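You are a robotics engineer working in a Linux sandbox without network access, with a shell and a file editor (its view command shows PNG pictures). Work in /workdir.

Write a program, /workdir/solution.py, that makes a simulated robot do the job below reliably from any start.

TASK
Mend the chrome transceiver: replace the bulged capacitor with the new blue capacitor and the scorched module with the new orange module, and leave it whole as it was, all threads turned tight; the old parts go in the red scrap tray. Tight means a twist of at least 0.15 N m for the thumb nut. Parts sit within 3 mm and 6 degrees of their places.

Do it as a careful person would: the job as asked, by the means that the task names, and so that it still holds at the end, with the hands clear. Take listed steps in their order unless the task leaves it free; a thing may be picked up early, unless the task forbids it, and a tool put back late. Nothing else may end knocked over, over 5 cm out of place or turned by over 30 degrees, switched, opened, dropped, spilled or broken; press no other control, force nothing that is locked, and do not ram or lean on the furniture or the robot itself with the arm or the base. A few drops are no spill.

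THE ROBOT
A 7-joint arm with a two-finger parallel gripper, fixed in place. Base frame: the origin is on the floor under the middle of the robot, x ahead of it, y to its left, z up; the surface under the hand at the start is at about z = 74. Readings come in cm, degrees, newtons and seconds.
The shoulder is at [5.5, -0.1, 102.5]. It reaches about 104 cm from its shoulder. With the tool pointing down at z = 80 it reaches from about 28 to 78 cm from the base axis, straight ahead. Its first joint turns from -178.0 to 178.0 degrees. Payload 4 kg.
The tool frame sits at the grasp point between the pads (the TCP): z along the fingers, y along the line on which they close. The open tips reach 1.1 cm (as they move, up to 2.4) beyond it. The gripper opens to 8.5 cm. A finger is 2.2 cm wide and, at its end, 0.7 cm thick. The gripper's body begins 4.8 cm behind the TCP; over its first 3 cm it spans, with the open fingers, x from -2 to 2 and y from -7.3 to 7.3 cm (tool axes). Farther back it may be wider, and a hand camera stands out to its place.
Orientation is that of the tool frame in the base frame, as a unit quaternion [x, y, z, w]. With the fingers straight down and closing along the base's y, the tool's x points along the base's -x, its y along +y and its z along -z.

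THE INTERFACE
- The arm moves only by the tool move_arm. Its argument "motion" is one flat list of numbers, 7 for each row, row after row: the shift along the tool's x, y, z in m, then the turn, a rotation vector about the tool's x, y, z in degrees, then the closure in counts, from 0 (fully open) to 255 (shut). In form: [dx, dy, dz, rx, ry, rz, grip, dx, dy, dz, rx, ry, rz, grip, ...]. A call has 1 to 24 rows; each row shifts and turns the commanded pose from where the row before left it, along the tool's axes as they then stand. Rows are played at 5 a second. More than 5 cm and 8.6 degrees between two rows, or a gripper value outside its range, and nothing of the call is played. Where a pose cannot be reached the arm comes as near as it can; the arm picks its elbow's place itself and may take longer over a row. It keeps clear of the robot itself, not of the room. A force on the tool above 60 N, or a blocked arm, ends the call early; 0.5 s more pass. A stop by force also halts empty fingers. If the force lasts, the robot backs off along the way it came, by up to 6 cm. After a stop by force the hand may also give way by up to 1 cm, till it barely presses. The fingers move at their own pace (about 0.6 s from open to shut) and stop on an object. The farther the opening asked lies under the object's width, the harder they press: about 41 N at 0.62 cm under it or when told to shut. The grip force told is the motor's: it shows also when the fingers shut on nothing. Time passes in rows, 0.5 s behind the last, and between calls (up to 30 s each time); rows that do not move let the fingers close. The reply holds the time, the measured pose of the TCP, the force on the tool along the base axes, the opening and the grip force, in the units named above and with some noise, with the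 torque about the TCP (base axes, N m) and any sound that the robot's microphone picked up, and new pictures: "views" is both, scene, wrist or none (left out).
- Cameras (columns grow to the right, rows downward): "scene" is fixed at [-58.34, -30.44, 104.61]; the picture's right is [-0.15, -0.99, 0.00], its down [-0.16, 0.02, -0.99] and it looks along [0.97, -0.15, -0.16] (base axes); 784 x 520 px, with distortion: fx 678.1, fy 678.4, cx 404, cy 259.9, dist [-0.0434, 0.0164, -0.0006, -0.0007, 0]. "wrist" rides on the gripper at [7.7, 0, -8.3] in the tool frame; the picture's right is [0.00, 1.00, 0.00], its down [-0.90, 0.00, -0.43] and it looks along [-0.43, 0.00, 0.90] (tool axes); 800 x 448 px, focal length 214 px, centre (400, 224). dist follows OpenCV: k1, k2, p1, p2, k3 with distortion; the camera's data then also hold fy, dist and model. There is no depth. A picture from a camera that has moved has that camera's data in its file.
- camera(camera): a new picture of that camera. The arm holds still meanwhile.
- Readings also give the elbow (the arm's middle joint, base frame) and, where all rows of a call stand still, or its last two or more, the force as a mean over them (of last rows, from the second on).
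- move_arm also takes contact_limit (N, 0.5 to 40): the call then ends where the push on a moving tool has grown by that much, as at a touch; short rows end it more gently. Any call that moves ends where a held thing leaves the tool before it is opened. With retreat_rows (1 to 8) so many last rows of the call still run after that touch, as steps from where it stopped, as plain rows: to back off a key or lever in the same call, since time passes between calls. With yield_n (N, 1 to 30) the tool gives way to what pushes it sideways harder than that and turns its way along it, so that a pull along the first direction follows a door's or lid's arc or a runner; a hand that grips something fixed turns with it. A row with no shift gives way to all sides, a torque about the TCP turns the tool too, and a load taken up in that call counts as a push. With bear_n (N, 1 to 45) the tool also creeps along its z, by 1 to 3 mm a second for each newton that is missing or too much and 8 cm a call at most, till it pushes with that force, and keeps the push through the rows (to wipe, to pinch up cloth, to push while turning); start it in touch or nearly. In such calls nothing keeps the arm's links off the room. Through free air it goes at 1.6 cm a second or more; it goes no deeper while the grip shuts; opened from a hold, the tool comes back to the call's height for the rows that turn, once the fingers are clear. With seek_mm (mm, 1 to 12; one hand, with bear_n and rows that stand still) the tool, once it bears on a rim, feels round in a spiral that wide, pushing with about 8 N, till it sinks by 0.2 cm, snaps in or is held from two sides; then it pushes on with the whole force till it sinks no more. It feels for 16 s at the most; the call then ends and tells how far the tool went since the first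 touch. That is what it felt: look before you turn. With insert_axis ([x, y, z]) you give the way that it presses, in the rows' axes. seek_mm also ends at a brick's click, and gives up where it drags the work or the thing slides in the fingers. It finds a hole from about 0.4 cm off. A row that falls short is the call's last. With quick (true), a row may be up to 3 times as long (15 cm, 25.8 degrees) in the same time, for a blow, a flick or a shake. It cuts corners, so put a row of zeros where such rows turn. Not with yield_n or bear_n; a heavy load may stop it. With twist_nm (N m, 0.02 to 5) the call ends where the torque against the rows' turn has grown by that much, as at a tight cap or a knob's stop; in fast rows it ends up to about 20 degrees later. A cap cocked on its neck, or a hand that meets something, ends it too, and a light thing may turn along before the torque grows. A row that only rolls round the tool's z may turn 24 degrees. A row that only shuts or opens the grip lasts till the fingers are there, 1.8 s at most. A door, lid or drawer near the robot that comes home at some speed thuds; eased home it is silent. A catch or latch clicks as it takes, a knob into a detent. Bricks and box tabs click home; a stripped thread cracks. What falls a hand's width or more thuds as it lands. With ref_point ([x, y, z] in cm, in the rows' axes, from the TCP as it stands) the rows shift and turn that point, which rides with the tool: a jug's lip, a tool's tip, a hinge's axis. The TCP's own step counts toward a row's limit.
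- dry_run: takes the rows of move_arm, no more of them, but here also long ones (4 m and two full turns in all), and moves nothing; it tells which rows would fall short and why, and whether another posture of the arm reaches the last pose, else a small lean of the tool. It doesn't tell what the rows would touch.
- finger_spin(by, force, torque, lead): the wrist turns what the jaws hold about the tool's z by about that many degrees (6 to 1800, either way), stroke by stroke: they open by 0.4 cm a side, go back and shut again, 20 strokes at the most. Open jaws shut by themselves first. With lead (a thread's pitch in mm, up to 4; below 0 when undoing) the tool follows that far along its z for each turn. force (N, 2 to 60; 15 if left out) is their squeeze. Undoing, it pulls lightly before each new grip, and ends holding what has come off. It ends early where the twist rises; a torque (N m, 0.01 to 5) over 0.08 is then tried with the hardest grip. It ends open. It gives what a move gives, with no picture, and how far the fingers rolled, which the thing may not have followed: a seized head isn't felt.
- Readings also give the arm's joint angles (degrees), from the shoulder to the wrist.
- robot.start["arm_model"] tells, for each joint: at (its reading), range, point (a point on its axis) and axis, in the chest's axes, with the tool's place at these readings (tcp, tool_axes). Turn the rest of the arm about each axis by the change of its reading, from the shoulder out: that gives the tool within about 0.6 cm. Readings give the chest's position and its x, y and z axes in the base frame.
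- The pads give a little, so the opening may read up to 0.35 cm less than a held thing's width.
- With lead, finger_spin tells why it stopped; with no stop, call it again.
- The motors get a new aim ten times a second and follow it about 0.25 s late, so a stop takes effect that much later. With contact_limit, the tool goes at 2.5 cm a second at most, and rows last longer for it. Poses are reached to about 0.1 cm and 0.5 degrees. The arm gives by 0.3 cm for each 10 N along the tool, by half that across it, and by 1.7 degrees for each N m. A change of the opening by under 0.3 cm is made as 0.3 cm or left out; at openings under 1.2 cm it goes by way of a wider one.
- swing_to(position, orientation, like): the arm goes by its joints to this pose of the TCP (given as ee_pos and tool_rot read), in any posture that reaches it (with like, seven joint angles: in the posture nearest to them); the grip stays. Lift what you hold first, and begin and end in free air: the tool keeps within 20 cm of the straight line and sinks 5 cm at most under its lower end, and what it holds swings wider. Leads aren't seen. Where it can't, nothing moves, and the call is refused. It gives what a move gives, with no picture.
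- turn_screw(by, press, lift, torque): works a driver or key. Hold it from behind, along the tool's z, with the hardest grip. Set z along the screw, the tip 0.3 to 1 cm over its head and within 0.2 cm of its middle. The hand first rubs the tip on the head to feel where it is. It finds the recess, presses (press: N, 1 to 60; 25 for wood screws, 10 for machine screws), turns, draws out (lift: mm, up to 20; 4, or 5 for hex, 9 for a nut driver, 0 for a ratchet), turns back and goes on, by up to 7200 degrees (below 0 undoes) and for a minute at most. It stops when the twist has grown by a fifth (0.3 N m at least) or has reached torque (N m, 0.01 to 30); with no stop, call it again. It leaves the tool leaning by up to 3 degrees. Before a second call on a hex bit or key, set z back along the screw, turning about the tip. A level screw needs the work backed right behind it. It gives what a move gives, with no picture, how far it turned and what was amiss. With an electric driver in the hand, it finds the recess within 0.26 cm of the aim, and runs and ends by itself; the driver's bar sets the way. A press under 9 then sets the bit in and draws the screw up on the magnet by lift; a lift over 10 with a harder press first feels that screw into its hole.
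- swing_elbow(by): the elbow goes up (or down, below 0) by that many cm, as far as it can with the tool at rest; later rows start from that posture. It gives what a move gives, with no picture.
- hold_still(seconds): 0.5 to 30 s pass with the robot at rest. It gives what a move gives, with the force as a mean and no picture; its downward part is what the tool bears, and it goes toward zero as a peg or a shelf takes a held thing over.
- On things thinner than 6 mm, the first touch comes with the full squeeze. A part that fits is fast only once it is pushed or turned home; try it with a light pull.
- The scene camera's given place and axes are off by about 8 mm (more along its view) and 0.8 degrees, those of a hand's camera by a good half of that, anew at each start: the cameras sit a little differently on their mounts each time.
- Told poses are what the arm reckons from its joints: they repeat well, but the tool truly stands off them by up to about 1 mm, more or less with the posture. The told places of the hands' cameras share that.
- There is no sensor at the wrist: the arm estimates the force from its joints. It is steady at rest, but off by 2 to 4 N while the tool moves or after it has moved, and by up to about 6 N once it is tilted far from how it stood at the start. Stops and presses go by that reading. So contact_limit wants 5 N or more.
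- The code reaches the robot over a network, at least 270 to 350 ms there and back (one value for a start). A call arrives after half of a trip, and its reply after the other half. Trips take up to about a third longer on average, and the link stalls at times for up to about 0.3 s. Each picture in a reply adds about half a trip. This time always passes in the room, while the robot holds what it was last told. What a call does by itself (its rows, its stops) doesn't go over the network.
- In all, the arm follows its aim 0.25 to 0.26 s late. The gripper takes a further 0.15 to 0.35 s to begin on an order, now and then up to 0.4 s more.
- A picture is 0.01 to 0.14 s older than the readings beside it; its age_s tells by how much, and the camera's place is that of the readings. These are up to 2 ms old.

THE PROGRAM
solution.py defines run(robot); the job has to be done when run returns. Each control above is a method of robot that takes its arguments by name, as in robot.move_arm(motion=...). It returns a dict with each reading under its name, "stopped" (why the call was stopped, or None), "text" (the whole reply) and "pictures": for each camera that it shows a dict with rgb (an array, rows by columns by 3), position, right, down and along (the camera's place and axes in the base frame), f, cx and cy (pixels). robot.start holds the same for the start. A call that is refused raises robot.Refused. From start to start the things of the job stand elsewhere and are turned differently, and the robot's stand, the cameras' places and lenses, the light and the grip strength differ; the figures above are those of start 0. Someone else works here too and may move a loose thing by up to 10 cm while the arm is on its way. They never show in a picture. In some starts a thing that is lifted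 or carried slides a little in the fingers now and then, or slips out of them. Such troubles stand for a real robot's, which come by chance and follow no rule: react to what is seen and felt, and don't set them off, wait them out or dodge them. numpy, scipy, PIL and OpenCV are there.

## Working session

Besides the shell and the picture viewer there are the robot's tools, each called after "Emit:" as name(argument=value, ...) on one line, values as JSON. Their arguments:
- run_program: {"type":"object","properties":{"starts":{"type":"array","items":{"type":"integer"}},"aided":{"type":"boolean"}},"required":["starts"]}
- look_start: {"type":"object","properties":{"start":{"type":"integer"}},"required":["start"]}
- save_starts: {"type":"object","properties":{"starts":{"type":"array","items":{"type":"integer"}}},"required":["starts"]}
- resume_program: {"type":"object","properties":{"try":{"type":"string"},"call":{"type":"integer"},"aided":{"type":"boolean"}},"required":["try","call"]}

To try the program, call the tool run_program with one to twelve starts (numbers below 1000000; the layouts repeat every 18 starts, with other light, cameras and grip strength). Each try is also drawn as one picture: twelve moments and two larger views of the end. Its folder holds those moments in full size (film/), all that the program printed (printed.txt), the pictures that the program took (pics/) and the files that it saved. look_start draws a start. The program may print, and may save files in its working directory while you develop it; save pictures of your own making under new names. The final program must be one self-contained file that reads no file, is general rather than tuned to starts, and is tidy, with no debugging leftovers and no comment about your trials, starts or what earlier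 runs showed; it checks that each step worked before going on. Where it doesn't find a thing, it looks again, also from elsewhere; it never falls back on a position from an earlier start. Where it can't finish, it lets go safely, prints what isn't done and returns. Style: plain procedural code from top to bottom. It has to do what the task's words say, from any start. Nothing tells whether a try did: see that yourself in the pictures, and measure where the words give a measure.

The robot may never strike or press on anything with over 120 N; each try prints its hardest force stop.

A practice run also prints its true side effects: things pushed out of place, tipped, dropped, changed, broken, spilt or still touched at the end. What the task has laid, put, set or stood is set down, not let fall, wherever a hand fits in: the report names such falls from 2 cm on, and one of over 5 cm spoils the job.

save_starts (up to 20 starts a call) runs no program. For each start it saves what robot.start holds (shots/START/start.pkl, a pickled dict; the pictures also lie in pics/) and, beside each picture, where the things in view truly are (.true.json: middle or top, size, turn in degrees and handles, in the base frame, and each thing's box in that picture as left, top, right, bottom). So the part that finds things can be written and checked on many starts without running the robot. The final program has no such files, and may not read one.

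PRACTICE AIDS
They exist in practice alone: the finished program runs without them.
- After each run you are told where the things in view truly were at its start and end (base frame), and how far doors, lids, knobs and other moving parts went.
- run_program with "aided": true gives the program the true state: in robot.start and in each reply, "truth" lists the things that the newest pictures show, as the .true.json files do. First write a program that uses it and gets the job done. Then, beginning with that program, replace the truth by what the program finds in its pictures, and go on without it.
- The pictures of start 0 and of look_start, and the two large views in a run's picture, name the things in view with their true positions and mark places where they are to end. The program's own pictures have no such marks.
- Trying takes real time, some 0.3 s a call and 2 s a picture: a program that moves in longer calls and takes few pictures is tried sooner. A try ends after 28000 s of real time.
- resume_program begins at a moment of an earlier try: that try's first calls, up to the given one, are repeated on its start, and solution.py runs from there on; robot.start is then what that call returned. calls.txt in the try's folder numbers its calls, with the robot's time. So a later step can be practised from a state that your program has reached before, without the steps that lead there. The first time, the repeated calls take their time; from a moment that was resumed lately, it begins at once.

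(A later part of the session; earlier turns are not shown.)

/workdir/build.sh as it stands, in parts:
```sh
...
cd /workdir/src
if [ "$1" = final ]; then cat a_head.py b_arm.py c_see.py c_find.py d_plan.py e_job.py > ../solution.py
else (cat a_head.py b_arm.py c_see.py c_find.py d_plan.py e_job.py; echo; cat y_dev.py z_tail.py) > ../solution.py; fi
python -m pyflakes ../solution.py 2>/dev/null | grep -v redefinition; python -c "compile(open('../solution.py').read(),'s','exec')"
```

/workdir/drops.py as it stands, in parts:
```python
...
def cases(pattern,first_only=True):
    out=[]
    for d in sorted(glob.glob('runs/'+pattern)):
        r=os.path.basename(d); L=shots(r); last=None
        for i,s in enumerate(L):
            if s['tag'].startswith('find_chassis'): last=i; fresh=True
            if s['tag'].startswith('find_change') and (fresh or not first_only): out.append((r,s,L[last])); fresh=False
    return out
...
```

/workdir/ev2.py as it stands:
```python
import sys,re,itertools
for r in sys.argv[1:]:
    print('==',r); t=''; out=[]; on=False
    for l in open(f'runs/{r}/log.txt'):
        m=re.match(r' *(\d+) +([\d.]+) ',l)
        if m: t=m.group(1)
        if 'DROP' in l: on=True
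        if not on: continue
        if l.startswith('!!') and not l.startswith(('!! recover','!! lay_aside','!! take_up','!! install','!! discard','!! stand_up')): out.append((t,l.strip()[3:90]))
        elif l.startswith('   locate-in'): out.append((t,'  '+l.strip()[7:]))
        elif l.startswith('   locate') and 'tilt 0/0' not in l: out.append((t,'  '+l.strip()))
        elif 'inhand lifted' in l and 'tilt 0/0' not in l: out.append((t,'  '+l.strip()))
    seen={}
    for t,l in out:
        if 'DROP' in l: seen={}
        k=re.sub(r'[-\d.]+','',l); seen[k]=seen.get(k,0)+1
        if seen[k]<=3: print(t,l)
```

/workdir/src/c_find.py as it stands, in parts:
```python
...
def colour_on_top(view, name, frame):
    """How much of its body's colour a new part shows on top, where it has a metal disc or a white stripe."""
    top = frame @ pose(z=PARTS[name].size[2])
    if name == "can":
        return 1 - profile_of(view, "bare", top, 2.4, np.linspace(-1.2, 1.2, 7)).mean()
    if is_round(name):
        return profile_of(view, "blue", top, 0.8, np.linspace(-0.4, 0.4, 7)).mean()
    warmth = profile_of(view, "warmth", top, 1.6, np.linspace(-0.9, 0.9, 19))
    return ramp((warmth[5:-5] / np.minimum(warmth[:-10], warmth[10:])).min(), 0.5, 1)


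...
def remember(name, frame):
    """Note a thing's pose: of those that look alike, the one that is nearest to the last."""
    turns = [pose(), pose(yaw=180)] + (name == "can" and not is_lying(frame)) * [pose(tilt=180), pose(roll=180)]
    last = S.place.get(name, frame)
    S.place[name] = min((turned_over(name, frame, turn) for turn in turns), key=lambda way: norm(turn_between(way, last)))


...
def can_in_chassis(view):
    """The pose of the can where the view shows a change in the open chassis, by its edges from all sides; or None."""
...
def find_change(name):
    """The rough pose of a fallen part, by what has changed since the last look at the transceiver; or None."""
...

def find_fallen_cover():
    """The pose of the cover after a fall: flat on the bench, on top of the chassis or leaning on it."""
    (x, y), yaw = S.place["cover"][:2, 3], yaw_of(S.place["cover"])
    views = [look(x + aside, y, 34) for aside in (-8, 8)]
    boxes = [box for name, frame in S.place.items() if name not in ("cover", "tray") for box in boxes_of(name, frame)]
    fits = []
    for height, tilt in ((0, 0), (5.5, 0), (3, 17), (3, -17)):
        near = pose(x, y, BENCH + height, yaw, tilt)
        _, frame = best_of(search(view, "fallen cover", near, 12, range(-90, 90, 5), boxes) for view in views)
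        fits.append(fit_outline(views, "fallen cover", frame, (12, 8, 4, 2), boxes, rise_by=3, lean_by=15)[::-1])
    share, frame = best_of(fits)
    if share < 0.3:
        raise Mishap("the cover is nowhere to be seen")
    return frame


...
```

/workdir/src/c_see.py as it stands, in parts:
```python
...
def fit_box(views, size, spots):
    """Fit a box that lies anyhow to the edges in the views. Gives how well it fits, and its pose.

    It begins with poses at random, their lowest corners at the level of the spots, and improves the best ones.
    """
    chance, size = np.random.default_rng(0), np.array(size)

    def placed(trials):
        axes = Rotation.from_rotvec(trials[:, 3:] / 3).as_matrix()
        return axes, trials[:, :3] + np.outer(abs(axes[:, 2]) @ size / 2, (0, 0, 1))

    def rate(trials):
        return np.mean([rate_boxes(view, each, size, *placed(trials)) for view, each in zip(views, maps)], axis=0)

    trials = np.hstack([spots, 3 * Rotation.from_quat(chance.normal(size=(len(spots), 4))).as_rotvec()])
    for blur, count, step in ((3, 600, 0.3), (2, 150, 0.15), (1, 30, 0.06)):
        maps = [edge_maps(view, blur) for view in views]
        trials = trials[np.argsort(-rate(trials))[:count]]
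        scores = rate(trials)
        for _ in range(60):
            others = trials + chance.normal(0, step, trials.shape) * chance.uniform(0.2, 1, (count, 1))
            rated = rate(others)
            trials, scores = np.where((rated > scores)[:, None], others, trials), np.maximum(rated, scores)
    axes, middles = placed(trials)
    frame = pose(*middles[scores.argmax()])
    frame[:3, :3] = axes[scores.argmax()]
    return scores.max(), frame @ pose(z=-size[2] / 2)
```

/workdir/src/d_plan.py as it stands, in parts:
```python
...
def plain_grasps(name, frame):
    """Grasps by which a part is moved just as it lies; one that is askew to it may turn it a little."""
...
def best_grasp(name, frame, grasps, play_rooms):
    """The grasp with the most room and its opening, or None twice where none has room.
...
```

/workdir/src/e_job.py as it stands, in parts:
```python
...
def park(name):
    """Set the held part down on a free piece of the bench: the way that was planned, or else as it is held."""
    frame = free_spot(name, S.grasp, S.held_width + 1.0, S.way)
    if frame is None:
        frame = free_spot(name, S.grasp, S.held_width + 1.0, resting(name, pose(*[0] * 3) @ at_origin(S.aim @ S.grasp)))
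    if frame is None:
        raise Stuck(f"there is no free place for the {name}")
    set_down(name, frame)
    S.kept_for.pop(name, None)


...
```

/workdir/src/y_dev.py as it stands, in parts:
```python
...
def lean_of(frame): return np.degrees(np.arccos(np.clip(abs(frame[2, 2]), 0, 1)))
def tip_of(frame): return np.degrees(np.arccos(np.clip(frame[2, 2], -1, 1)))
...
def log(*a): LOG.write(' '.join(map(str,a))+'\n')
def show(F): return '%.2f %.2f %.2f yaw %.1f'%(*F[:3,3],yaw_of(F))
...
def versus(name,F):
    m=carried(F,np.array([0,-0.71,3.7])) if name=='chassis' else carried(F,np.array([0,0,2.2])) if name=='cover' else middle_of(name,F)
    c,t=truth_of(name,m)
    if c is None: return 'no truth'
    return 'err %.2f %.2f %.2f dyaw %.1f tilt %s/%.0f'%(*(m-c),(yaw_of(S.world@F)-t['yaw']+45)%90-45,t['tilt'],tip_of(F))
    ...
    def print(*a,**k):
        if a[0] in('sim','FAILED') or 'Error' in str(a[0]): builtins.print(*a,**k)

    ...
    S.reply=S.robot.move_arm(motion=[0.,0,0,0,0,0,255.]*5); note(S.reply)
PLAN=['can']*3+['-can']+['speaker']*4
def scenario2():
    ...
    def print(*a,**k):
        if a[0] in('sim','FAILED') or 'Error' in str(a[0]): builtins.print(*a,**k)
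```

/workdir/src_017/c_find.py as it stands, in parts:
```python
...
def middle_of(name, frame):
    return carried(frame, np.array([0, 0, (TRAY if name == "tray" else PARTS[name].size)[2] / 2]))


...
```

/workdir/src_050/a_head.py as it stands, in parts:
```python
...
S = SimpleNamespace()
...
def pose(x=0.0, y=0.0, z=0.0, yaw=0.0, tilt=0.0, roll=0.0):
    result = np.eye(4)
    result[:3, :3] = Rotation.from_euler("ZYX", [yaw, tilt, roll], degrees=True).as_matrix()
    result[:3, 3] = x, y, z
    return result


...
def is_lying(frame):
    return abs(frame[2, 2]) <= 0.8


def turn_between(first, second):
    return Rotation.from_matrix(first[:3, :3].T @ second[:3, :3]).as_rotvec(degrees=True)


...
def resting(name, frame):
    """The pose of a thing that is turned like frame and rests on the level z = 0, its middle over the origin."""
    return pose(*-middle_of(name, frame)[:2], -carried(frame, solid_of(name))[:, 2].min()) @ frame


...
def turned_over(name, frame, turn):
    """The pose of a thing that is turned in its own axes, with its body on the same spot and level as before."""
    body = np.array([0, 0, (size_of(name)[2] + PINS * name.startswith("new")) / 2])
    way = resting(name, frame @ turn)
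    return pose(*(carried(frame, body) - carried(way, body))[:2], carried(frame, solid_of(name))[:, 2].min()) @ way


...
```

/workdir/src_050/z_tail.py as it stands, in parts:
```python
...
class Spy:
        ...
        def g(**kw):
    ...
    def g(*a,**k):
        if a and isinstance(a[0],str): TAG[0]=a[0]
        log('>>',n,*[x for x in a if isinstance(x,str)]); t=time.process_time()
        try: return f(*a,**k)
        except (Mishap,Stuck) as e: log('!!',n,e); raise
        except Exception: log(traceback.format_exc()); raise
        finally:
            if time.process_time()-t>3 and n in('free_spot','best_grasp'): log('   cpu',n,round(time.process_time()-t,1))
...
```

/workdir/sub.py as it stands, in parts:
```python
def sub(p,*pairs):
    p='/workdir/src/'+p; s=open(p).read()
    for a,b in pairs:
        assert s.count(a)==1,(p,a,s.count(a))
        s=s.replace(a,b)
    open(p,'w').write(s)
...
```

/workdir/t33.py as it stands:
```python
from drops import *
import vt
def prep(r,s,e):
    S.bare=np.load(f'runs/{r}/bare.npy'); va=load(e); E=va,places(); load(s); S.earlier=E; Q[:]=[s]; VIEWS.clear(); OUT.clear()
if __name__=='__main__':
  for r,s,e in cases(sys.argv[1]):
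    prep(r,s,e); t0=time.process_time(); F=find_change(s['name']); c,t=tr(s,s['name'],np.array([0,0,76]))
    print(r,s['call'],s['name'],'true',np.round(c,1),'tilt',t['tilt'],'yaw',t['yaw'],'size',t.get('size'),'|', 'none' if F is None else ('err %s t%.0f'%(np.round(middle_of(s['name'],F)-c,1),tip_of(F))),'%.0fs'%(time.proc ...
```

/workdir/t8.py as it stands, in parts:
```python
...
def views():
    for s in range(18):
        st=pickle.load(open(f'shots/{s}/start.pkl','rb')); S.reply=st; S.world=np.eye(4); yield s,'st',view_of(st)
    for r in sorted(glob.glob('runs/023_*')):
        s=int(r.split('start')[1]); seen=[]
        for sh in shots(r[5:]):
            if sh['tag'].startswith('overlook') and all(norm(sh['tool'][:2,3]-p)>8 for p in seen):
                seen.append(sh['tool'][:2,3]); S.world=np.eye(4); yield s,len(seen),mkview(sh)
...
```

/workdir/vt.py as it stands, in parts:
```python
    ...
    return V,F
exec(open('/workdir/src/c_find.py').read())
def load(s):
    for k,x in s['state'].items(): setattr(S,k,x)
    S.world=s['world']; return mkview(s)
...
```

```bash
cd /workdir; python - <<'EOF'
from sub import sub
sub('e_job.py',('resting(name, pose(*[0] * 3) @ at_origin(S.aim @ S.grasp))','resting(name, S.aim @ S.grasp)'))
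sub('c_find.py',('''    if name == "can":
        return can_in_chassis(view)
''','''    if name == "can":
        frame, regions = can_in_chassis(view), regions[1:]
        if frame is not None:
            return frame
'''))
sub('y_dev.py',("PLAN=['can']*3+['-can']+['speaker']*4","PLAN=['can']*3"),
('''def find_fallen_cover():
''','''_fb=fit_box
def fit_box(*a):
    t=time.process_time(); r=_fb(*a); log('   locate-in box score %.2f'%r[0],versus('can',r[1]),'%.0fs'%(time.process_time()-t)); return r
def find_fallen_cover():
'''))
EOF
./build.sh; cat > t37.py <<'EOF'
from t33 import *
import vt
for r,s,e in cases('052_*')[:18]:
    prep(r,s,e); v0=load(s); prep(r,s,e); vt.look=lambda *a:v0
    _fb=fit_box; SC=[]
    vt.fit_box=lambda views,*a:(SC.append(_fb(views[:1],*a)),SC[-1])[1]
    t0=time.process_time(); F=find_change('can'); c,t=tr(s,'can',np.array([0,0,76]))
    S.missed=[]; g,o=best_grasp('can',F,plain_grasps('can',F),(3,2,1.2,.6)) if F is not None else (None,None)
    print(r,s['call'],'%.2f'%SC[-1][0],'none' if F is None else ('err %s t%.0f/%s'%(np.round(middle_of('can',F)-c,1),tip_of(F),t['tilt'])),'%.0fs'%(time.process_time()-t0),g and 'grasp %s lean %.0f w%.1f o%.1f cost %.2f'%(show(g.goal),lean_of(g.goal),g.width,o,g.cost))
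EOF
python t37.py
```

```text
052_start1 136 0.82 err [-0.1 -0.  -0.5] t92/163 9s grasp 4.37 -2.97 79.14 yaw -99.12 lean 0 w5.1 o7.1 cost 1.10
052_start10 138 0.79 err [ 0.3  1.8 -0.4] t18/36 11s grasp 3.67 5.16 79.43 yaw -87.19 lean 12 w4.9 o6.9 cost 1.30
052_start10 197 0.82 err [ 0.1 -0.2  0.6] t117/59 18s grasp 7.10 4.01 82.04 yaw -90.41 lean 0 w5.1 o8.1 cost 1.40
052_start11 135 0.87 err [ 1.3 -0.   0.9] t73/104 4s grasp 8.99 3.31 82.00 yaw -88.27 lean 0 w4.4 o7.4 cost 0.90
052_start14 138 0.92 err [-0.2 -0.   0.4] t95/101 8s grasp 3.53 4.65 80.24 yaw -101.70 lean 0 w5.0 o6.2 cost 1.25
052_start16 137 0.96 err [ 1.2 -0.3 -1. ] t73/90 4s grasp 8.50 4.05 79.58 yaw -88.51 lean 0 w5.3 o8.3 cost 1.16
052_start2 134 0.88 err [0.1 0.1 0.1] t98/100 6s grasp 3.21 5.09 80.01 yaw -97.19 lean 0 w5.1 o5.7 cost 1.10
052_start3 134 0.85 err [ 0.  -0.1 -0.2] t3/6 5s grasp 3.32 1.16 79.08 yaw 0.12 lean 3 w4.1 o7.1 cost 1.10
052_start3 192 0.87 err [-0.3 -0.   0.2] t85/166 4s grasp 3.02 4.45 80.55 yaw -77.46 lean 15 w3.5 o4.7 cost 1.00
052_start4 138 0.88 err [0.5 0.7 0.1] t80/102 7s grasp 4.54 5.22 80.32 yaw -91.20 lean 0 w5.5 o6.7 cost 1.10
052_start5 133 0.84 err [ 0.3  0.5 -0.2] t86/104 5s grasp 3.57 4.34 80.66 yaw -93.77 lean 15 w4.4 o6.4 cost 1.20
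052_start7 138 0.91 err [ 0.4  0.1 -0.7] t178/8 31s grasp 4.73 2.05 78.75 yaw -170.90 lean 0 w5.3 o6.5 cost 1.36
052_start7 197 0.84 err [ 0.2  0.  -0.6] t18/154 16s grasp 4.76 -4.11 79.34 yaw -88.53 lean 9 w4.9 o6.1 cost 1.40
052_start8 134 0.83 err [ 0.2 -0.  -0.7] t148/35 4s grasp 7.86 0.72 82.08 yaw -84.95 lean 0 w5.3 o8.3 cost 1.00
052_start8 204 0.93 err [ 0.7 -0.2  0.3] t114/93 3s grasp 9.27 3.77 81.29 yaw -88.05 lean 0 w4.5 o7.5 cost 0.90
052_start9 134 0.92 err [0.1 0.3 0.1] t102/90 35s grasp 3.14 5.53 81.21 yaw -89.85 lean 0 w6.0 o8.5 cost 1.76
052_start9 212 0.90 err [ 0.4 -0.3 -0.7] t164/8 33s grasp 5.69 -2.78 79.51 yaw -178.36 lean 0 w4.2 o6.2 cost 1.20
052_start9 271 0.88 err [-0.   0.4 -0.2] t89/101 6s grasp 4.18 5.08 79.56 yaw -88.85 lean 0 w5.1 o7.1 cost 1.10
```

```bash
cd /workdir; python - <<'EOF'
from sub import sub
sub('c_find.py',('''    turns = [pose(), pose(yaw=180)] + (name == "can" and not is_lying(frame)) * [pose(tilt=180), pose(roll=180)]
    last = S.place.get(name, frame)
    S.place[name] = min((turned_over(name, frame, turn) for turn in turns), key=lambda way: norm(turn_between(way, last)))
''','''    last = S.place.get(name, frame)
    S.place[name] = min((turned_over(name, frame, pose(yaw=turn)) for turn in (0, 180)), key=lambda way: norm(turn_between(way, last)))
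'''))
sub('c_see.py',('''    frame[:3, :3] = axes[scores.argmax()]
    return scores.max(), frame @ pose(z=-size[2] / 2)
''','''    frame[:3, :3] = axes[scores.argmax()]
    return scores.max(), frame @ pose(roll=180 * (frame[2, 2] < 0)) @ pose(z=-size[2] / 2)
'''))
EOF
./build.sh
```

```text
(no output)
```

Emit:
run_program(starts=[1,2,3,4,5,7,8,9,10,11,14,16], aided=true)

```text
start 1: the program ran to its end; ended at 6563 s after 2229 calls; force stops 0; side effects: none; picture: runs/053_start1/film.png
truly, at the start (base frame, cm): chrome cover middle [43.0, -35.9, 81.0], turned -135.0 degrees; blue capacitor middle [31.4, -25.6, 74.9], turned -136.0 degrees; orange module middle [13.5, -47.5, 75.2], turned 123.0 degrees; thumb nut middle [49.2, -29.7, 81.4], turned -135.0 degrees; thumb nut middle [36.8, -42.1, 81.4], turned -135.0 degrees; red scrap tray top [30.6, -49.9, 74.4], turned -148.0 degrees; red scrap tray middle [30.6, -49.9, 75.1], turned -148.0 degrees; short bubble sheet middle [14.0, -61.4, 74.2], its own corners [[10.5, -47.9, 74.2], [0.6, -57.8, 74.2], [17.5, -74.8, 74.2], [27.4, -64.9, 74.2]], 100% lying open
truly, at the end (base frame, cm): loudspeaker middle [46.7, -33.9, 78.6], turned -136.0 degrees; chrome cover middle [61.5, -17.6, 76.2], turned -135.0 degrees; blue capacitor middle [31.4, -25.6, 74.9], turned -136.0 degrees; orange module middle [13.5, -47.5, 75.2], turned 123.0 degrees; screening can middle [50.1, -10.5, 76.1], turned 37.0 degrees; thumb nut middle [21.0, -53.5, 75.2], turned -105.0 degrees; thumb nut middle [29.6, -60.8, 75.2], turned -105.0 degrees; bulged capacitor middle [46.7, -33.9, 76.3], turned -135.0 degrees; scorched module middle [41.0, -39.6, 76.2], turned -135.0 degrees; red scrap tray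 top [30.6, -49.9, 74.4], turned -148.0 degrees; transceiver chassis middle [42.5, -35.5, 77.7], turned -135.0 degrees; transceiver leaflet middle [63.0, -49.5, 87.3], turned -139.0 degrees
FAILED can
sim 6562.7 real 4988 cpu 1161

start 2: the program ran to its end; ended at 1702 s after 425 calls; force stops 0; side effects: pressed on rack with the arm or base; picture: runs/053_start2/film.png
truly, at the start (base frame, cm): chrome cover middle [43.0, -50.1, 81.0], turned -135.0 degrees; blue capacitor middle [25.1, -61.0, 74.9], turned -43.0 degrees; orange module middle [27.8, -45.1, 75.2], turned 149.0 degrees; thumb nut middle [49.2, -43.9, 81.4], turned -135.0 degrees; thumb nut middle [36.8, -56.3, 81.4], turned -135.0 degrees; red scrap tray top [31.0, -68.5, 74.4], turned -135.0 degrees; transceiver chassis middle [42.5, -49.6, 77.7], turned -135.0 degrees; red scrap tray middle [31.0, -68.5, 75.1], turned -135.0 degrees
truly, at the end (base frame, cm): loudspeaker middle [46.6, -48.1, 78.6], turned -135.0 degrees; chrome cover middle [62.2, -31.1, 76.2], turned -135.0 degrees; blue capacitor middle [25.1, -61.0, 74.9], turned -43.0 degrees; orange module middle [27.8, -45.1, 75.2], turned 149.0 degrees; screening can middle [47.4, -23.0, 75.5], turned -53.0 degrees; thumb nut middle [18.9, -51.5, 75.2], turned 45.0 degrees; thumb nut middle [20.3, -67.1, 75.2], turned 3.0 degrees; bulged capacitor middle [46.7, -48.1, 76.3], turned -135.0 degrees; scorched module middle [41.0, -53.7, 76.2], turned -135.0 degrees; red scrap tray top [31.0, -68.5, 74.4], turned -135.0 degrees; transceiver chassis middle [42.5, -49.6, 77.7], turned -135.0 degrees; transceiver leaflet middle [67.9, -65.1, 87.3], turned -138.0 degrees
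FAILED can
sim 1701.8 real 1764 cpu 392

start 3: the program ran to its end; ended at 1442 s after 384 calls; force stops 0; side effects: none; picture: runs/053_start3/film.png
truly, at the start (base frame, cm): chrome cover middle [43.0, -50.1, 81.0], turned -135.0 degrees; blue capacitor middle [55.6, -37.7, 74.9], turned -105.0 degrees; orange module middle [18.8, -52.2, 75.2], turned -111.0 degrees; thumb nut middle [49.2, -43.9, 81.4], turned -135.0 degrees; thumb nut middle [36.8, -56.3, 81.4], turned -135.0 degrees
truly, at the end (base frame, cm): loudspeaker middle [46.6, -48.1, 78.6], turned -135.0 degrees; chrome cover middle [64.3, -28.9, 76.2], turned 135.0 degrees; blue capacitor middle [55.6, -37.7, 74.9], turned -105.0 degrees; orange module middle [18.8, -52.2, 75.2], turned -111.0 degrees; screening can middle [41.0, -53.7, 76.5], turned 45.0 degrees; thumb nut middle [50.0, -33.1, 75.2], turned 15.0 degrees; thumb nut middle [60.0, -43.1, 75.2], turned -27.0 degrees; bulged capacitor middle [46.6, -48.1, 76.3], turned -135.0 degrees; red scrap tray top [31.0, -68.5, 74.4], turned -135.0 degrees; transceiver chassis middle [42.5, -49.6, 77.7], turned -135.0 degrees; red scrap tray middle [31.0, -68.5, 75.1], turned -135.0 degrees; transceiver leaflet middle [57.1, -73.0, 87.3], turned -131.0 degrees; short bubble sheet middle [14.0, -75.5, 74.2], its own corners [[10.5, -62.1, 74.2], [0.6, -72.0, 74.2], [17.5, -89.0, 74.2], [27.4, -79.1, 74.2]], 100% lying open
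sim 1442.0 real 1357 cpu 143

start 4: the program did not end by itself; ended at 731 s after 144 calls; force stops 0; side effects: none; picture: runs/053_start4/film.png
truly, at the start (base frame, cm): chrome cover middle [43.0, 50.1, 81.0], turned -45.0 degrees; blue capacitor middle [43.6, 28.6, 74.9], turned 81.0 degrees; orange module middle [59.0, 24.6, 75.2], turned 86.0 degrees; thumb nut middle [36.8, 56.3, 81.4], turned -45.0 degrees; thumb nut middle [49.2, 43.8, 81.4], turned -45.0 degrees; red scrap tray top [61.4, 38.0, 74.4], turned -45.0 degrees; short bubble sheet middle [68.4, 21.1, 74.2], its own corners [[55.0, 17.5, 74.2], [64.9, 7.6, 74.2], [81.9, 24.6, 74.2], [72.0, 34.5, 74.2]], 100% lying open; red scrap tray middle [61.4, 38.0, 75.1], turned -45.0 degrees
truly, at the end (base frame, cm): loudspeaker middle [41.0, 53.8, 78.6], turned -45.0 degrees; chrome cover middle [22.5, 66.5, 76.2], turned -45.0 degrees; blue capacitor middle [43.6, 28.6, 74.9], turned 81.0 degrees; orange module middle [59.0, 24.6, 75.2], turned 86.0 degrees; screening can middle [49.6, 51.4, 77.2], turned -51.0 degrees; thumb nut middle [62.0, 28.1, 75.2], turned -17.0 degrees; thumb nut middle [37.4, 34.7, 75.2], turned 104.0 degrees; bulged capacitor middle [41.0, 53.7, 76.3], turned -45.0 degrees; scorched module middle [46.7, 48.1, 76.2], turned -45.0 degrees; red scrap tray top [61.4, 38.0, 74.4], turned -45.0 degrees; transceiver chassis middle [42.5, 49.6, 77.7], turned -45.0 degrees; red scrap tray middle [61.4, 38.0, 75.1], turned -45.0 degrees; transceiver leaflet middle [54.8, 76.0, 87.3], turned -33.0 degrees; short bubble sheet middle [68.4, 21.1, 74.2], its own corners [[55.0, 17.5, 74.2], [64.9, 7.6, 74.2], [81.9, 24.6, 74.2], [72.0, 34.5, 74.2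]], 100% lying open

start 5: the program ran to its end; ended at 1230 s after 269 calls; force stops 0; side effects: none; picture: runs/053_start5/film.png
truly, at the start (base frame, cm): chrome cover middle [46.5, -53.6, 81.0], turned -135.0 degrees; blue capacitor middle [19.0, -59.5, 74.9], turned 116.0 degrees; orange module middle [35.5, -43.0, 75.2], turned -126.0 degrees; thumb nut middle [52.7, -47.4, 81.4], turned -135.0 degrees; thumb nut middle [40.3, -59.8, 81.4], turned -135.0 degrees; red scrap tray top [33.4, -67.7, 74.4], turned -170.0 degrees; transceiver chassis middle [46.1, -53.1, 77.7], turned -135.0 degrees; red scrap tray middle [33.4, -67.7, 75.1], turned -170.0 degrees
truly, at the end (base frame, cm): loudspeaker middle [50.3, -51.3, 78.6], turned -135.0 degrees; chrome cover middle [65.0, -35.3, 76.2], turned -135.0 degrees; blue capacitor middle [19.0, -59.5, 74.9], turned 116.0 degrees; orange module middle [35.5, -43.0, 75.2], turned -126.0 degrees; screening can middle [44.5, -61.5, 77.6], turned 43.0 degrees; thumb nut middle [59.4, -19.7, 75.2], turned -7.0 degrees; thumb nut middle [19.7, -67.7, 75.2], turned -106.0 degrees; bulged capacitor middle [50.4, -51.3, 76.3], turned -135.0 degrees; scorched module middle [44.7, -56.9, 76.2], turned -135.0 degrees; red scrap tray top [33.4, -67.7, 74.4], turned -170.0 degrees; transceiver chassis middle [46.2, -52.8, 77.7], turned -135.0 degrees; red scrap tray middle [33.4, -67.7, 75.1], turned -170.0 degrees; transceiver leaflet middle [62.7, -80.9, 87.3], turned -140.0 degrees; short bubble sheet middle [17.5, -79.1, 74.2], its own corners [[14.0, -65.6, 74.2], [4.1, -75.5, 74.2], [21.1, -92.5, 74.2], [31.0, -82.6, 74.2]], 100% lying open
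FAILED can
sim 1230.0 real 1436 cpu 323

start 7: the program ran to its end; ended at 1306 s after 346 calls; force stops 0; side effects: none; picture: runs/053_start7/film.png
truly, at the start (base frame, cm): chrome cover middle [39.4, -39.5, 81.0], turned -135.0 degrees; blue capacitor middle [12.2, -53.3, 74.9], turned 113.0 degrees; orange module middle [14.6, -42.1, 75.2], turned 99.0 degrees; thumb nut middle [45.7, -33.2, 81.4], turned -135.0 degrees; thumb nut middle [33.2, -45.7, 81.4], turned -135.0 degrees; red scrap tray top [24.8, -55.4, 74.4], turned 140.0 degrees; transceiver chassis middle [39.0, -39.0, 77.7], turned -135.0 degrees; red scrap tray middle [24.8, -55.4, 75.1], turned 140.0 degrees
truly, at the end (base frame, cm): loudspeaker middle [43.2, -37.5, 78.6], turned -135.0 degrees; chrome cover middle [57.9, -21.1, 76.2], turned -135.0 degrees; blue capacitor middle [12.2, -53.3, 74.9], turned 113.0 degrees; orange module middle [14.6, -42.1, 75.2], turned 99.0 degrees; screening can middle [37.4, -43.1, 76.5], turned -135.0 degrees; thumb nut middle [33.8, -53.5, 75.2], turned -46.0 degrees; thumb nut middle [29.5, -49.4, 75.2], turned -46.0 degrees; bulged capacitor middle [43.1, -37.5, 76.3], turned -135.0 degrees; red scrap tray top [24.8, -55.4, 74.4], turned 140.0 degrees; transceiver chassis middle [38.9, -39.0, 77.7], turned -135.0 degrees; red scrap tray middle [24.8, -55.4, 75.1], turned 140.0 degrees; transceiver leaflet middle [61.7, -49.2, 87.3], turned -144.0 degrees; short bubble sheet middle [10.5, -64.9, 74.2], its own corners [[6.9, -51.5, 74.2], [-3.0, -61.4, 74.2], [14.0, -78.4, 74.2], [23.9, -68.5, 74.2]], 100% lying open
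sim 1305.4 real 1144 cpu 85

start 8: the program ran to its end; ended at 1295 s after 349 calls; force stops 0; side effects: none; picture: runs/053_start8/film.png
truly, at the start (base frame, cm): chrome cover middle [50.1, -43.0, 81.0], turned -135.0 degrees; blue capacitor middle [25.3, -57.9, 74.9], turned -90.0 degrees; orange module middle [22.8, -48.2, 75.2], turned -84.0 degrees; thumb nut middle [56.3, -36.8, 81.4], turned -135.0 degrees; thumb nut middle [43.8, -49.2, 81.4], turned -135.0 degrees; red scrap tray top [39.9, -59.8, 74.4], turned 21.0 degrees; short bubble sheet middle [21.1, -68.5, 74.2], its own corners [[17.5, -55.0, 74.2], [7.6, -64.9, 74.2], [24.6, -81.9, 74.2], [34.5, -72.0, 74.2]], 100% lying open; red scrap tray middle [39.9, -59.8, 75.1], turned 21.0 degrees; transceiver chassis middle [49.6, -42.5, 77.7], turned -135.0 degrees
truly, at the end (base frame, cm): loudspeaker middle [53.7, -41.0, 78.6], turned -136.0 degrees; chrome cover middle [68.4, -24.6, 76.2], turned -135.0 degrees; blue capacitor middle [25.3, -57.9, 74.9], turned -90.0 degrees; orange module middle [22.8, -48.2, 75.2], turned -84.0 degrees; screening can middle [47.9, -46.6, 76.5], turned 44.0 degrees; thumb nut middle [44.3, -27.5, 75.2], turned -165.0 degrees; thumb nut middle [29.5, -62.0, 75.2], turned -68.0 degrees; bulged capacitor middle [53.7, -41.0, 76.3], turned -136.0 degrees; red scrap tray top [39.9, -59.8, 74.4], turned 21.0 degrees; transceiver chassis middle [49.5, -42.4, 77.7], turned -136.0 degrees; red scrap tray middle [39.9, -59.8, 75.1], turned 21.0 degrees; transceiver leaflet middle [65.3, -66.0, 87.3], turned -129.0 degrees; short bubble sheet middle [21.1, -68.5, 74.2], its own corners [[17.5, -55.0, 74.2], [7.6, -64.9, 74.2], [24.6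, -81.9, 74.2], [34.5, -72.0, 74.2]], 100% lying open
sim 1294.5 real 1126 cpu 77

start 9: the program ran to its end; ended at 1508 s after 436 calls; force stops 0; side effects: none; picture: runs/053_start9/film.png
truly, at the start (base frame, cm): chrome cover middle [46.5, -46.5, 81.0], turned -135.0 degrees; blue capacitor middle [26.3, -62.3, 74.9], turned -169.0 degrees; orange module middle [33.8, -37.5, 75.2], turned 141.0 degrees; thumb nut middle [52.7, -40.3, 81.4], turned -135.0 degrees; thumb nut middle [40.3, -52.8, 81.4], turned -135.0 degrees; red scrap tray top [36.8, -63.3, 74.4], turned 55.0 degrees; transceiver chassis middle [46.1, -46.1, 77.7], turned -135.0 degrees; red scrap tray middle [36.8, -63.3, 75.1], turned 55.0 degrees
truly, at the end (base frame, cm): loudspeaker middle [50.1, -44.6, 78.6], turned -135.0 degrees; chrome cover middle [65.0, -28.2, 76.2], turned -135.0 degrees; blue capacitor middle [26.3, -62.3, 74.9], turned -169.0 degrees; orange module middle [33.8, -37.5, 75.2], turned 141.0 degrees; screening can middle [44.5, -50.2, 76.5], turned -135.0 degrees; thumb nut middle [43.7, -28.1, 75.2], turned -166.0 degrees; thumb nut middle [31.7, -57.1, 75.2], turned 52.0 degrees; bulged capacitor middle [50.2, -44.6, 76.3], turned -135.0 degrees; red scrap tray top [36.8, -63.3, 74.4], turned 55.0 degrees; transceiver chassis middle [46.0, -46.1, 77.7], turned -135.0 degrees; red scrap tray middle [36.8, -63.3, 75.1], turned 55.0 degrees; transceiver leaflet middle [72.6, -54.9, 87.3], turned -131.0 degrees; short bubble sheet middle [17.5, -72.0, 74.2], its own corners [[14.0, -58.6, 74.2], [4.1, -68.4, 74.2], [21.1, -85.4, 74.2], [31.0, -75.5, 74.2]], 100% lying open
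sim 1507.8 real 1278 cpu 101

start 10: the program ran to its end; ended at 1638 s after 465 calls; force stops 0; side effects: none; picture: runs/053_start10/film.png
truly, at the start (base frame, cm): chrome cover middle [46.5, -39.5, 81.0], turned -135.0 degrees; blue capacitor middle [15.5, -47.0, 74.9], turned 148.0 degrees; orange module middle [31.8, -48.4, 75.2], turned 90.0 degrees; thumb nut middle [52.7, -33.2, 81.4], turned -135.0 degrees; thumb nut middle [40.3, -45.7, 81.4], turned -135.0 degrees; red scrap tray top [34.5, -57.8, 74.4], turned -135.0 degrees; transceiver chassis middle [46.1, -39.0, 77.7], turned -135.0 degrees; red scrap tray middle [34.5, -57.8, 75.1], turned -135.0 degrees; short bubble sheet middle [17.5, -64.9, 74.2], its own corners [[14.0, -51.5, 74.2], [4.1, -61.4, 74.2], [21.1, -78.4, 74.2], [31.0, -68.5, 74.2]], 100% lying open; transceiver leaflet middle [70.5, -55.1, 87.3], turned -133.0 degrees
truly, at the end (base frame, cm): loudspeaker middle [50.2, -37.5, 78.6], turned -135.0 degrees; chrome cover middle [65.7, -20.4, 76.2], turned -135.0 degrees; blue capacitor middle [15.5, -47.0, 74.9], turned 148.0 degrees; orange module middle [31.8, -48.4, 75.2], turned 90.0 degrees; screening can middle [44.5, -43.1, 76.5], turned -135.0 degrees; thumb nut middle [30.2, -34.5, 75.2], turned -105.0 degrees; thumb nut middle [24.5, -57.1, 75.2], turned 75.0 degrees; bulged capacitor middle [50.2, -37.5, 76.3], turned -135.0 degrees; red scrap tray top [34.5, -57.8, 74.4], turned -135.0 degrees; transceiver chassis middle [46.0, -39.0, 77.7], turned -135.0 degrees; red scrap tray middle [34.5, -57.8, 75.1], turned -135.0 degrees; transceiver leaflet middle [70.5, -55.1, 87.3], turned -133.0 degrees; short bubble sheet middle [17.5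, -64.9, 74.2], its own corners [[14.0, -51.5, 74.2], [4.1, -61.4, 74.2], [21.1, -78.4, 74.2], [31.0, -68.5, 74.2]], 100% lying open
sim 1638.0 real 1474 cpu 159

start 11: the program ran to its end; ended at 1490 s after 427 calls; force stops 0; side effects: none; picture: runs/053_start11/film.png
truly, at the start (base frame, cm): chrome cover middle [43.0, 50.1, 81.0], turned -45.0 degrees; blue capacitor middle [58.4, 25.5, 74.9], turned -75.0 degrees; orange module middle [38.7, 33.2, 75.2], turned 21.0 degrees; thumb nut middle [36.8, 56.3, 81.4], turned -45.0 degrees; thumb nut middle [49.2, 43.8, 81.4], turned -45.0 degrees; red scrap tray top [61.4, 38.0, 74.4], turned -45.0 degrees; transceiver chassis middle [42.5, 49.6, 77.7], turned -45.0 degrees
truly, at the end (base frame, cm): loudspeaker middle [41.0, 53.7, 78.6], turned -45.0 degrees; chrome cover middle [22.5, 66.3, 76.2], turned -45.0 degrees; blue capacitor middle [58.4, 25.5, 74.9], turned -75.0 degrees; orange module middle [38.7, 33.2, 75.2], turned 21.0 degrees; screening can middle [46.7, 48.0, 76.5], turned 135.0 degrees; thumb nut middle [57.0, 31.8, 75.2], turned 134.0 degrees; thumb nut middle [52.7, 35.9, 75.2], turned -46.0 degrees; bulged capacitor middle [41.0, 53.7, 76.3], turned -45.0 degrees; red scrap tray top [61.4, 38.0, 74.4], turned -45.0 degrees; transceiver chassis middle [42.5, 49.6, 77.7], turned -45.0 degrees; red scrap tray middle [61.4, 38.0, 75.1], turned -45.0 degrees; transceiver leaflet middle [57.0, 73.6, 87.3], turned -34.0 degrees; short bubble sheet middle [68.4, 21.1, 74.2], its own corners [[55.0, 17.5, 74.2], [64.9, 7.6, 74.2], [81.9, 24.6, 74.2], [72.0, 34.5, 74.2]], 100% lying open
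sim 1489.5 real 1287 cpu 128

start 14: the program ran to its end; ended at 1610 s after 450 calls; force stops 0; side effects: none; picture: runs/053_start14/film.png
truly, at the start (base frame, cm): chrome cover middle [43.0, 50.1, 81.0], turned -45.0 degrees; blue capacitor middle [50.7, 19.5, 74.9], turned 76.0 degrees; orange module middle [46.9, 24.7, 75.2], turned -142.0 degrees; thumb nut middle [36.8, 56.3, 81.4], turned -45.0 degrees; thumb nut middle [49.2, 43.8, 81.4], turned -45.0 degrees; red scrap tray top [58.1, 36.1, 74.4], turned -64.0 degrees; transceiver chassis middle [42.5, 49.6, 77.7], turned -45.0 degrees
truly, at the end (base frame, cm): loudspeaker middle [41.0, 53.7, 78.6], turned -45.0 degrees; chrome cover middle [22.5, 66.4, 76.2], turned -45.0 degrees; blue capacitor middle [50.7, 19.5, 74.9], turned 76.0 degrees; orange module middle [46.9, 24.7, 75.2], turned -142.0 degrees; screening can middle [46.6, 48.0, 76.5], turned 135.0 degrees; thumb nut middle [59.2, 25.4, 75.2], turned 45.0 degrees; thumb nut middle [37.3, 34.5, 75.2], turned -75.0 degrees; bulged capacitor middle [41.0, 53.7, 76.3], turned -45.0 degrees; red scrap tray top [58.1, 36.1, 74.4], turned -64.0 degrees; transceiver chassis middle [42.5, 49.5, 77.7], turned -45.0 degrees; red scrap tray middle [58.1, 36.1, 75.1], turned -64.0 degrees; transceiver leaflet middle [68.0, 64.6, 87.3], turned -47.0 degrees; short bubble sheet middle [68.4, 21.1, 74.2], its own corners [[55.0, 17.5, 74.2], [64.9, 7.6, 74.2], [81.9, 24.6, 74.2], [72.0, 34.5, 74.2]], 100% lying open
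sim 1610.0 real 1481 cpu 178

start 16: the program ran to its end; ended at 1396 s after 389 calls; force stops 0; side effects: none; picture: runs/053_start16/film.png
truly, at the start (base frame, cm): chrome cover middle [43.0, -43.0, 81.0], turned -135.0 degrees; blue capacitor middle [20.7, -61.0, 74.9], turned -44.0 degrees; orange module middle [27.9, -38.8, 75.2], turned 22.0 degrees; thumb nut middle [49.2, -36.8, 81.4], turned -135.0 degrees; thumb nut middle [36.8, -49.2, 81.4], turned -135.0 degrees; red scrap tray top [29.2, -58.1, 74.4], turned 132.0 degrees; transceiver chassis middle [42.5, -42.5, 77.7], turned -135.0 degrees; red scrap tray middle [29.2, -58.1, 75.1], turned 132.0 degrees
truly, at the end (base frame, cm): loudspeaker middle [46.6, -41.1, 78.6], turned -135.0 degrees; chrome cover middle [62.1, -23.9, 76.2], turned -135.0 degrees; blue capacitor middle [20.7, -61.0, 74.9], turned -44.0 degrees; orange module middle [27.9, -38.8, 75.2], turned 22.0 degrees; screening can middle [40.9, -46.6, 76.5], turned 45.0 degrees; thumb nut middle [16.0, -57.2, 75.2], turned -59.0 degrees; thumb nut middle [24.6, -65.7, 75.2], turned -69.0 degrees; bulged capacitor middle [46.6, -41.0, 76.3], turned -135.0 degrees; red scrap tray top [29.2, -58.1, 74.4], turned 132.0 degrees; transceiver chassis middle [42.5, -42.5, 77.7], turned -135.0 degrees; red scrap tray middle [29.2, -58.1, 75.1], turned 132.0 degrees; transceiver leaflet middle [57.0, -68.2, 87.3], turned -136.0 degrees; short bubble sheet middle [14.0, -68.5, 74.2], its own corners [[10.5, -55.0, 74.2], [0.6, -64.9, 74.2], [17.5, -81.9, 74.2], [27.4, -72.0, 74.2]], 100% lying open
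sim 1395.9 real 1278 cpu 126
```

```bash
cd /workdir; cat runs/053_start4/printed.txt | tail -5; tail -12 runs/053_start4/log.txt | cut -c1-200; tail -3 runs/053_start4/calls.txt; python ev2.py 053_start1 053_start2 053_start5 | cut -c1-150; grep -h "box score" runs/053_*/log.txt | awk '{print $4,$6,$7,$8,$12,$13}' | tr '\n' ';' | cut -c1-4000
```

```text
 134  711.4 move_   4.46   2.07  86.94 y-178 l  5 w0.00 F[ 1 -2  1] q3=-3  
 135  712.3 move_   4.47   2.01  88.91 y-178 l  5 w0.00 F[ 2  0 -1] q3=-4  
>> recover can
 136  718.3 swing  -0.03  -6.85  92.90 y  90 l  6 w0.00 F[ 1 -1  0] q3=0  
 137  719.9 move_  -0.03  -6.84  92.90 y  90 l  6 w2.48 F[1 0 0] q3=0  
 138  721.1 move_  -0.03  -6.84  92.90 y  90 l  6 w2.48 F[1 0 0] q3=0 {'views': 'wrist'} 
 139  722.7 swing  -5.02 -10.82  89.09 y  90 l  6 w2.48 F[1 0 1] q3=0  
 140  723.9 move_  -5.01 -10.86  88.99 y  90 l  6 w2.48 F[1 0 2] q3=0 {'views': 'wrist'} 
 141  725.9 swing   7.99 -10.87  89.07 y  90 l  6 w2.48 F[-1 -1  0] q3=0  
 142  727.0 move_   7.98 -10.84  88.98 y  90 l  6 w2.48 F[ 0 -2  1] q3=0 {'views': 'wrist'} 
 143  729.2 swing   1.97  -0.90  88.97 y  90 l  6 w2.48 F[ 3 -2  0] q3=0  
 144  730.4 move_   1.98  -0.88  89.03 y  90 l  6 w2.48 F[ 3 -2  0] q3=0 {'views': 'wrist'} 
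142 727.0 s move_arm
143 729.2 s swing_to
144 730.4 s move_arm
== 053_start1
130 DROP can 3.61 0.26 85.89 yaw 5.0
142   in box score 0.75 err -0.04 0.14 -0.15 dyaw -0.8 tilt 164/14 11s
142   in can 5.37 -4.02 75.55 yaw 161.2 err -0.04 0.14 -0.15 dyaw -0.8 tilt 164/14
150   inhand lifted can [-0.02  0.05 -0.24] tilt 164/14 dyaw -1.8 w 4.96
159   locate can -24.17 -13.05 74.00 yaw -179.3 moved 0.2 err -0.11 0.08 0.05 dyaw -0.3 tilt 180/0
159 RESULT can aside
165   locate can -24.17 -13.05 74.00 yaw -179.0 moved 0.0 err -0.10 0.08 0.05 dyaw 0.0 tilt 180/0
178   inhand lifted can [-0.11 -0.08  0.13] tilt 180/180 dyaw 0.2 w 4.11
193   locate can -30.65 -12.86 76.45 yaw 179.7 moved 0.2 err -0.16 0.06 -0.05 dyaw -0.3 tilt 90/90
201   inhand lifted can [ 0.07 -0.03 -0.02] tilt 90/90 dyaw 30.7 w 4.11
233 RESULT can ok
243 DROP can 3.64 -0.47 89.00 yaw -7.0
254   in box score 0.71 err -0.15 0.01 0.02 dyaw 0.6 tilt 139/41 12s
254   in can 2.02 -1.15 76.34 yaw -45.4 err -0.15 0.01 0.02 dyaw 0.6 tilt 139/41
262   inhand lifted can [ 0.11 -0.02  0.12] tilt 138/41 dyaw -0.4 w 4.91
271   locate can -21.88 -11.70 74.00 yaw -45.1 moved 2.0 err -0.07 0.02 0.05 dyaw -0.1 tilt 180/0
271 RESULT can aside
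277   locate can -21.91 -11.67 74.00 yaw -44.4 moved 0.0 err -0.10 0.05 0.05 dyaw 0.5 tilt 180/0
290   inhand lifted can [ 0.02 -0.02  0.01] tilt 180/180 dyaw 0.5 w 4.91
305   locate can -30.71 -12.95 76.05 yaw 90.3 moved 0.2 err -0.15 0.06 -0.05 dyaw 0.3 tilt 90/90
313   inhand lifted can [ 0.07 -0.   -0.03] tilt 90/90 dyaw 0.4 w 4.91
345 RESULT can ok
355 DROP can 3.38 1.91 87.82 yaw -0.3
367   in box score 0.58 err -0.23 0.10 0.28 dyaw 0.5 tilt 104/80 13s
367   in can 3.64 5.89 77.40 yaw 176.5 err -0.23 0.10 0.28 dyaw 0.5 tilt 104/80
375   inhand lifted can [-0.08  0.03  0.25] tilt 104/80 dyaw -0.5 w 4.91
388   locate can -23.27 -15.17 76.05 yaw 176.5 moved 0.7 err -0.16 0.01 -0.05 dyaw -0.6 tilt 90/90
388 RESULT can aside
398   locate can -23.25 -15.18 76.05 yaw 176.7 moved 0.0 err -0.16 -0.01 -0.05 dyaw -0.4 tilt 90/90
406   inhand lifted can [-0.16  0.07 -0.05] tilt 91/90 dyaw -0.4 w 2.99
421   locate can -23.05 -14.56 76.05 yaw 176.8 moved 0.0 err -0.09 0.05 -0.05 dyaw -0.2 tilt 90/90
429   inhand lifted can [-0.07 -0.04 -0.11] tilt 90/90 dyaw -0.2 w 2.99
452   inhand lifted can [-0.11 -0.03 -0.01] tilt 91/90 dyaw 0.5 w 2.99
475   inhand lifted can [-0.12 -0.09 -0.  ] tilt 91/90 dyaw 0.3 w 2.99
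498   inhand lifted can [-0.12  0.01 -0.13] tilt 90/90 dyaw 0.2 w 2.99
521   inhand lifted can [-0.16 -0.06 -0.07] tilt 91/90 dyaw 0.2 w 2.99
544   inhand lifted can [-0.1  -0.04 -0.07] tilt 91/90 dyaw -0.1 w 2.99
567   inhand lifted can [-0.15 -0.03  0.  ] tilt 91/90 dyaw 0.1 w 2.99
659   inhand lifted can [-0.1   0.01 -0.12] tilt 91/90 dyaw -0.1 w 2.99
981   inhand lifted can [-0.09 -0.    0.  ] tilt 91/90 dyaw 0.2 w 2.99
1050   inhand lifted can [-0.13  0.03  0.  ] tilt 91/90 dyaw 0.1 w 2.99
1303   inhand lifted can [-0.16  0.02 -0.  ] tilt 91/90 dyaw -0.6 w 2.99
1418   inhand lifted can [-0.18 -0.    0.01] tilt 90/90 dyaw -0.6 w 2.99
1579   inhand lifted can [-0.11  0.04  0.  ] tilt 91/90 dyaw 0.3 w 2.99
2039   inhand lifted can [-0.1  -0.    0.02] tilt 90/90 dyaw 0.1 w 2.99
2222 RESULT can FAILED
== 053_start2
128 DROP can 5.01 1.29 85.63 yaw -3.4
140   in box score 0.79 err 0.04 0.04 -0.03 dyaw -0.2 tilt 0/1 12s
140   in can 4.14 1.07 75.42 yaw 9.8 err 0.04 0.04 -0.03 dyaw -0.2 tilt 0/1
148   inhand lifted can [-0.11  0.11 -0.03] tilt 0/1 dyaw -0.2 w 4.12
157 RESULT can aside
183 RESULT can ok
193 DROP can 0.65 -1.63 88.65 yaw -7.6
204   in box score 0.77 err 0.15 0.21 -0.07 dyaw 0.8 tilt 180/3 13s
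204   in can 4.51 -3.18 74.89 yaw 4.8 err 0.15 0.21 -0.07 dyaw 0.8 tilt 180/3
212   inhand lifted can [-0.17 -0.02 -0.08] tilt 180/3 dyaw -0.2 w 4.96
221   locate can 0.05 -15.02 74.00 yaw 1.7 moved 0.1 err 0.06 0.09 0.05 dyaw 1.7 tilt 180/0
221 RESULT can aside
227   locate can 0.08 -15.02 74.00 yaw 0.7 moved 0.0 err 0.09 0.10 0.05 dyaw 0.7 tilt 180/0
239   inhand lifted can [-0.03 -0.01  0.09] tilt 180/180 dyaw 0.7 w 4.92
255   locate can -24.45 -13.98 76.05 yaw -90.0 moved 0.1 err 0.10 0.08 -0.05 dyaw -0.1 tilt 90/90
263   inhand lifted can [-0.11 -0.04  0.02] tilt 90/90 dyaw -0.1 w 4.92
295 RESULT can ok
305 DROP can 0.72 1.57 88.69 yaw -5.5
316   in box score 0.70 err -5.69 -3.74 0.16 dyaw -9.0 tilt 144/7 12s
316   in can -4.10 0.97 76.12 yaw 87.0 err -5.69 -3.74 0.16 dyaw -9.0 tilt 144/7
316 seize the hand has no room to take the can
325   in box score 0.70 err -5.74 -3.85 0.12 dyaw -6.9 tilt 144/5 13s
325   in can -4.15 0.81 76.07 yaw -90.9 err -5.74 -3.85 0.12 dyaw -6.9 tilt 144/5
325 seize the hand has no room to take the can
334   in box score 0.70 err -5.72 -2.77 0.19 dyaw -7.3 tilt 144/10 11s
334   in can -4.11 2.03 76.16 yaw 88.7 err -5.72 -2.77 0.19 dyaw -7.3 tilt 144/10
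334 seize the hand has no room to take the can
387 seize the can had to be drawn into the open
413   inhand lifted can [-0.04 -0.03 -0.16] tilt 170/10 dyaw -0.3 w 4.92
413 REFUSED swing_to it found no way there; nothing moved [-10.  27.   0. 114.  51.  21. 10
420 park the arm was stopped on its way
420 RESULT can FAILED
421 park the arm was stopped on its way
== 053_start5
128 DROP can 5.42 1.98 89.00 yaw -1.5
139   in box score 0.72 err 0.11 0.05 0.03 dyaw 0.5 tilt 130/51 11s
139   in can 6.44 2.60 76.64 yaw 167.6 err 0.11 0.05 0.03 dyaw 0.5 tilt 130/51
145 seize the fingers did not get the can
155   in box score 0.83 err 0.09 0.02 0.05 dyaw -1.0 tilt 114/67 12s
155   in can 7.62 2.46 76.94 yaw 178.2 err 0.09 0.02 0.05 dyaw -1.0 tilt 114/67
161 seize the fingers did not get the can
171   in box score 0.82 err 0.12 -0.01 0.06 dyaw -0.1 tilt 114/66 13s
171   in can 7.34 2.36 76.94 yaw -1.0 err 0.12 -0.01 0.06 dyaw -0.1 tilt 114/66
177 seize the fingers did not get the can
223 seize the hand has no room to take the can
232 seize the hand has no room to take the can
241 seize the hand has no room to take the can
268 RESULT can FAILED
0.75 -0.04 0.14 -0.15 164/14 11s;0.71 -0.15 0.01 0.02 139/41 12s;0.58 -0.23 0.10 0.28 104/80 13s;0.71 0.19 -0.01 -0.09 166/14 12s;0.71 0.19 0.03 -0.22 171/11 12s;0.71 0.19 0.04 -0.14 171/12 11s;0.72 0.11 -0.17 -0.28 171/3 12s;0.80 0.07 -0.06 0.00 8/5 9s;0.70 -0.04 -0.02 -0.05 147/31 12s;0.88 0.01 0.01 -0.07 8/7 12s;0.72 -0.00 -0.05 -0.14 165/14 12s;0.78 0.00 0.00 -0.06 172/5 11s;0.72 -0.11 -0.09 -0.03 156/21 13s;0.75 -0.20 0.02 -0.07 180/0 12s;0.74 -0.08 0.03 0.17 180/2 12s;0.82 -0.14 -0.13 0.05 90/87 13s;0.85 -0.13 -0.10 0.01 8/6 9s;0.72 0.09 -0.00 0.01 103/78 12s;0.72 0.14 0.01 -0.12 30/27 12s;0.71 0.00 -4.09 -3.37 100/87 11s;0.70 0.11 0.15 0.14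 100/84 12s;0.79 0.04 0.04 -0.03 0/1 12s;0.77 0.15 0.21 -0.07 180/3 13s;0.70 -5.69 -3.74 0.16 144/7 12s;0.70 -5.74 -3.85 0.12 144/5 13s;0.70 -5.72 -2.77 0.19 144/10 11s;0.69 -5.69 -2.90 0.22 144/4 10s;0.70 -5.72 -2.64 0.12 144/11 10s;0.71 -5.72 -3.83 0.28 144/4 10s;0.69 -5.66 -2.70 0.21 144/9 10s;0.65 0.07 0.03 0.10 144/35 12s;0.71 -6.45 -2.93 0.94 169/2 9s;0.69 0.10 0.01 -0.07 169/10 11s;0.83 -0.00 0.01 -0.09 5/2 13s;0.70 0.01 0.03 0.04 100/81 12s;0.73 0.06 -0.05 0.08 82/82 12s;0.68 0.04 0.06 0.11 100/82 13s;0.72 0.11 0.05 0.03 130/51 11s;0.83 0.09 0.02 0.05 114/67 12s;0.82 0.12 -0.01 0.06 114/66 13s;0.80 0.05 -0.02 0.11 114/67 13s;0.70 -11.30 -2.58 0.28 146/4 12s;0.69 -11.42 -3.30 -0.03 146/7 11s;0.69 -11.35 -2.56 0.04 146/5 12s;0.69 -11.30 -2.67 0.26 146/5 10s;0.69 -11.33 -3.42 0.20 146/7 9s;0.69 -11.30 -3.37 0.30 146/6 9s;0.86 0.02 -0.04 0.05 8/6 12s;0.84 0.09 -0.09 0.06 90/89 13s;0.85 0.02 -0.08 0.05 7/5 12s;0.65 -0.20 0.04 0.22 101/84 12s;0.87 -0.12 -0.00 -0.04 8/9 12s;0.81 0.00 -0.05 -0.08 8/10 12s;0.72 -0.10 -0.04 -0.12 180/1 12s;0.80 -0.08 -0.13 -0.15 172/4 12s;0.83 -0.03 -0.02 -0.19 8/7 12s;
```

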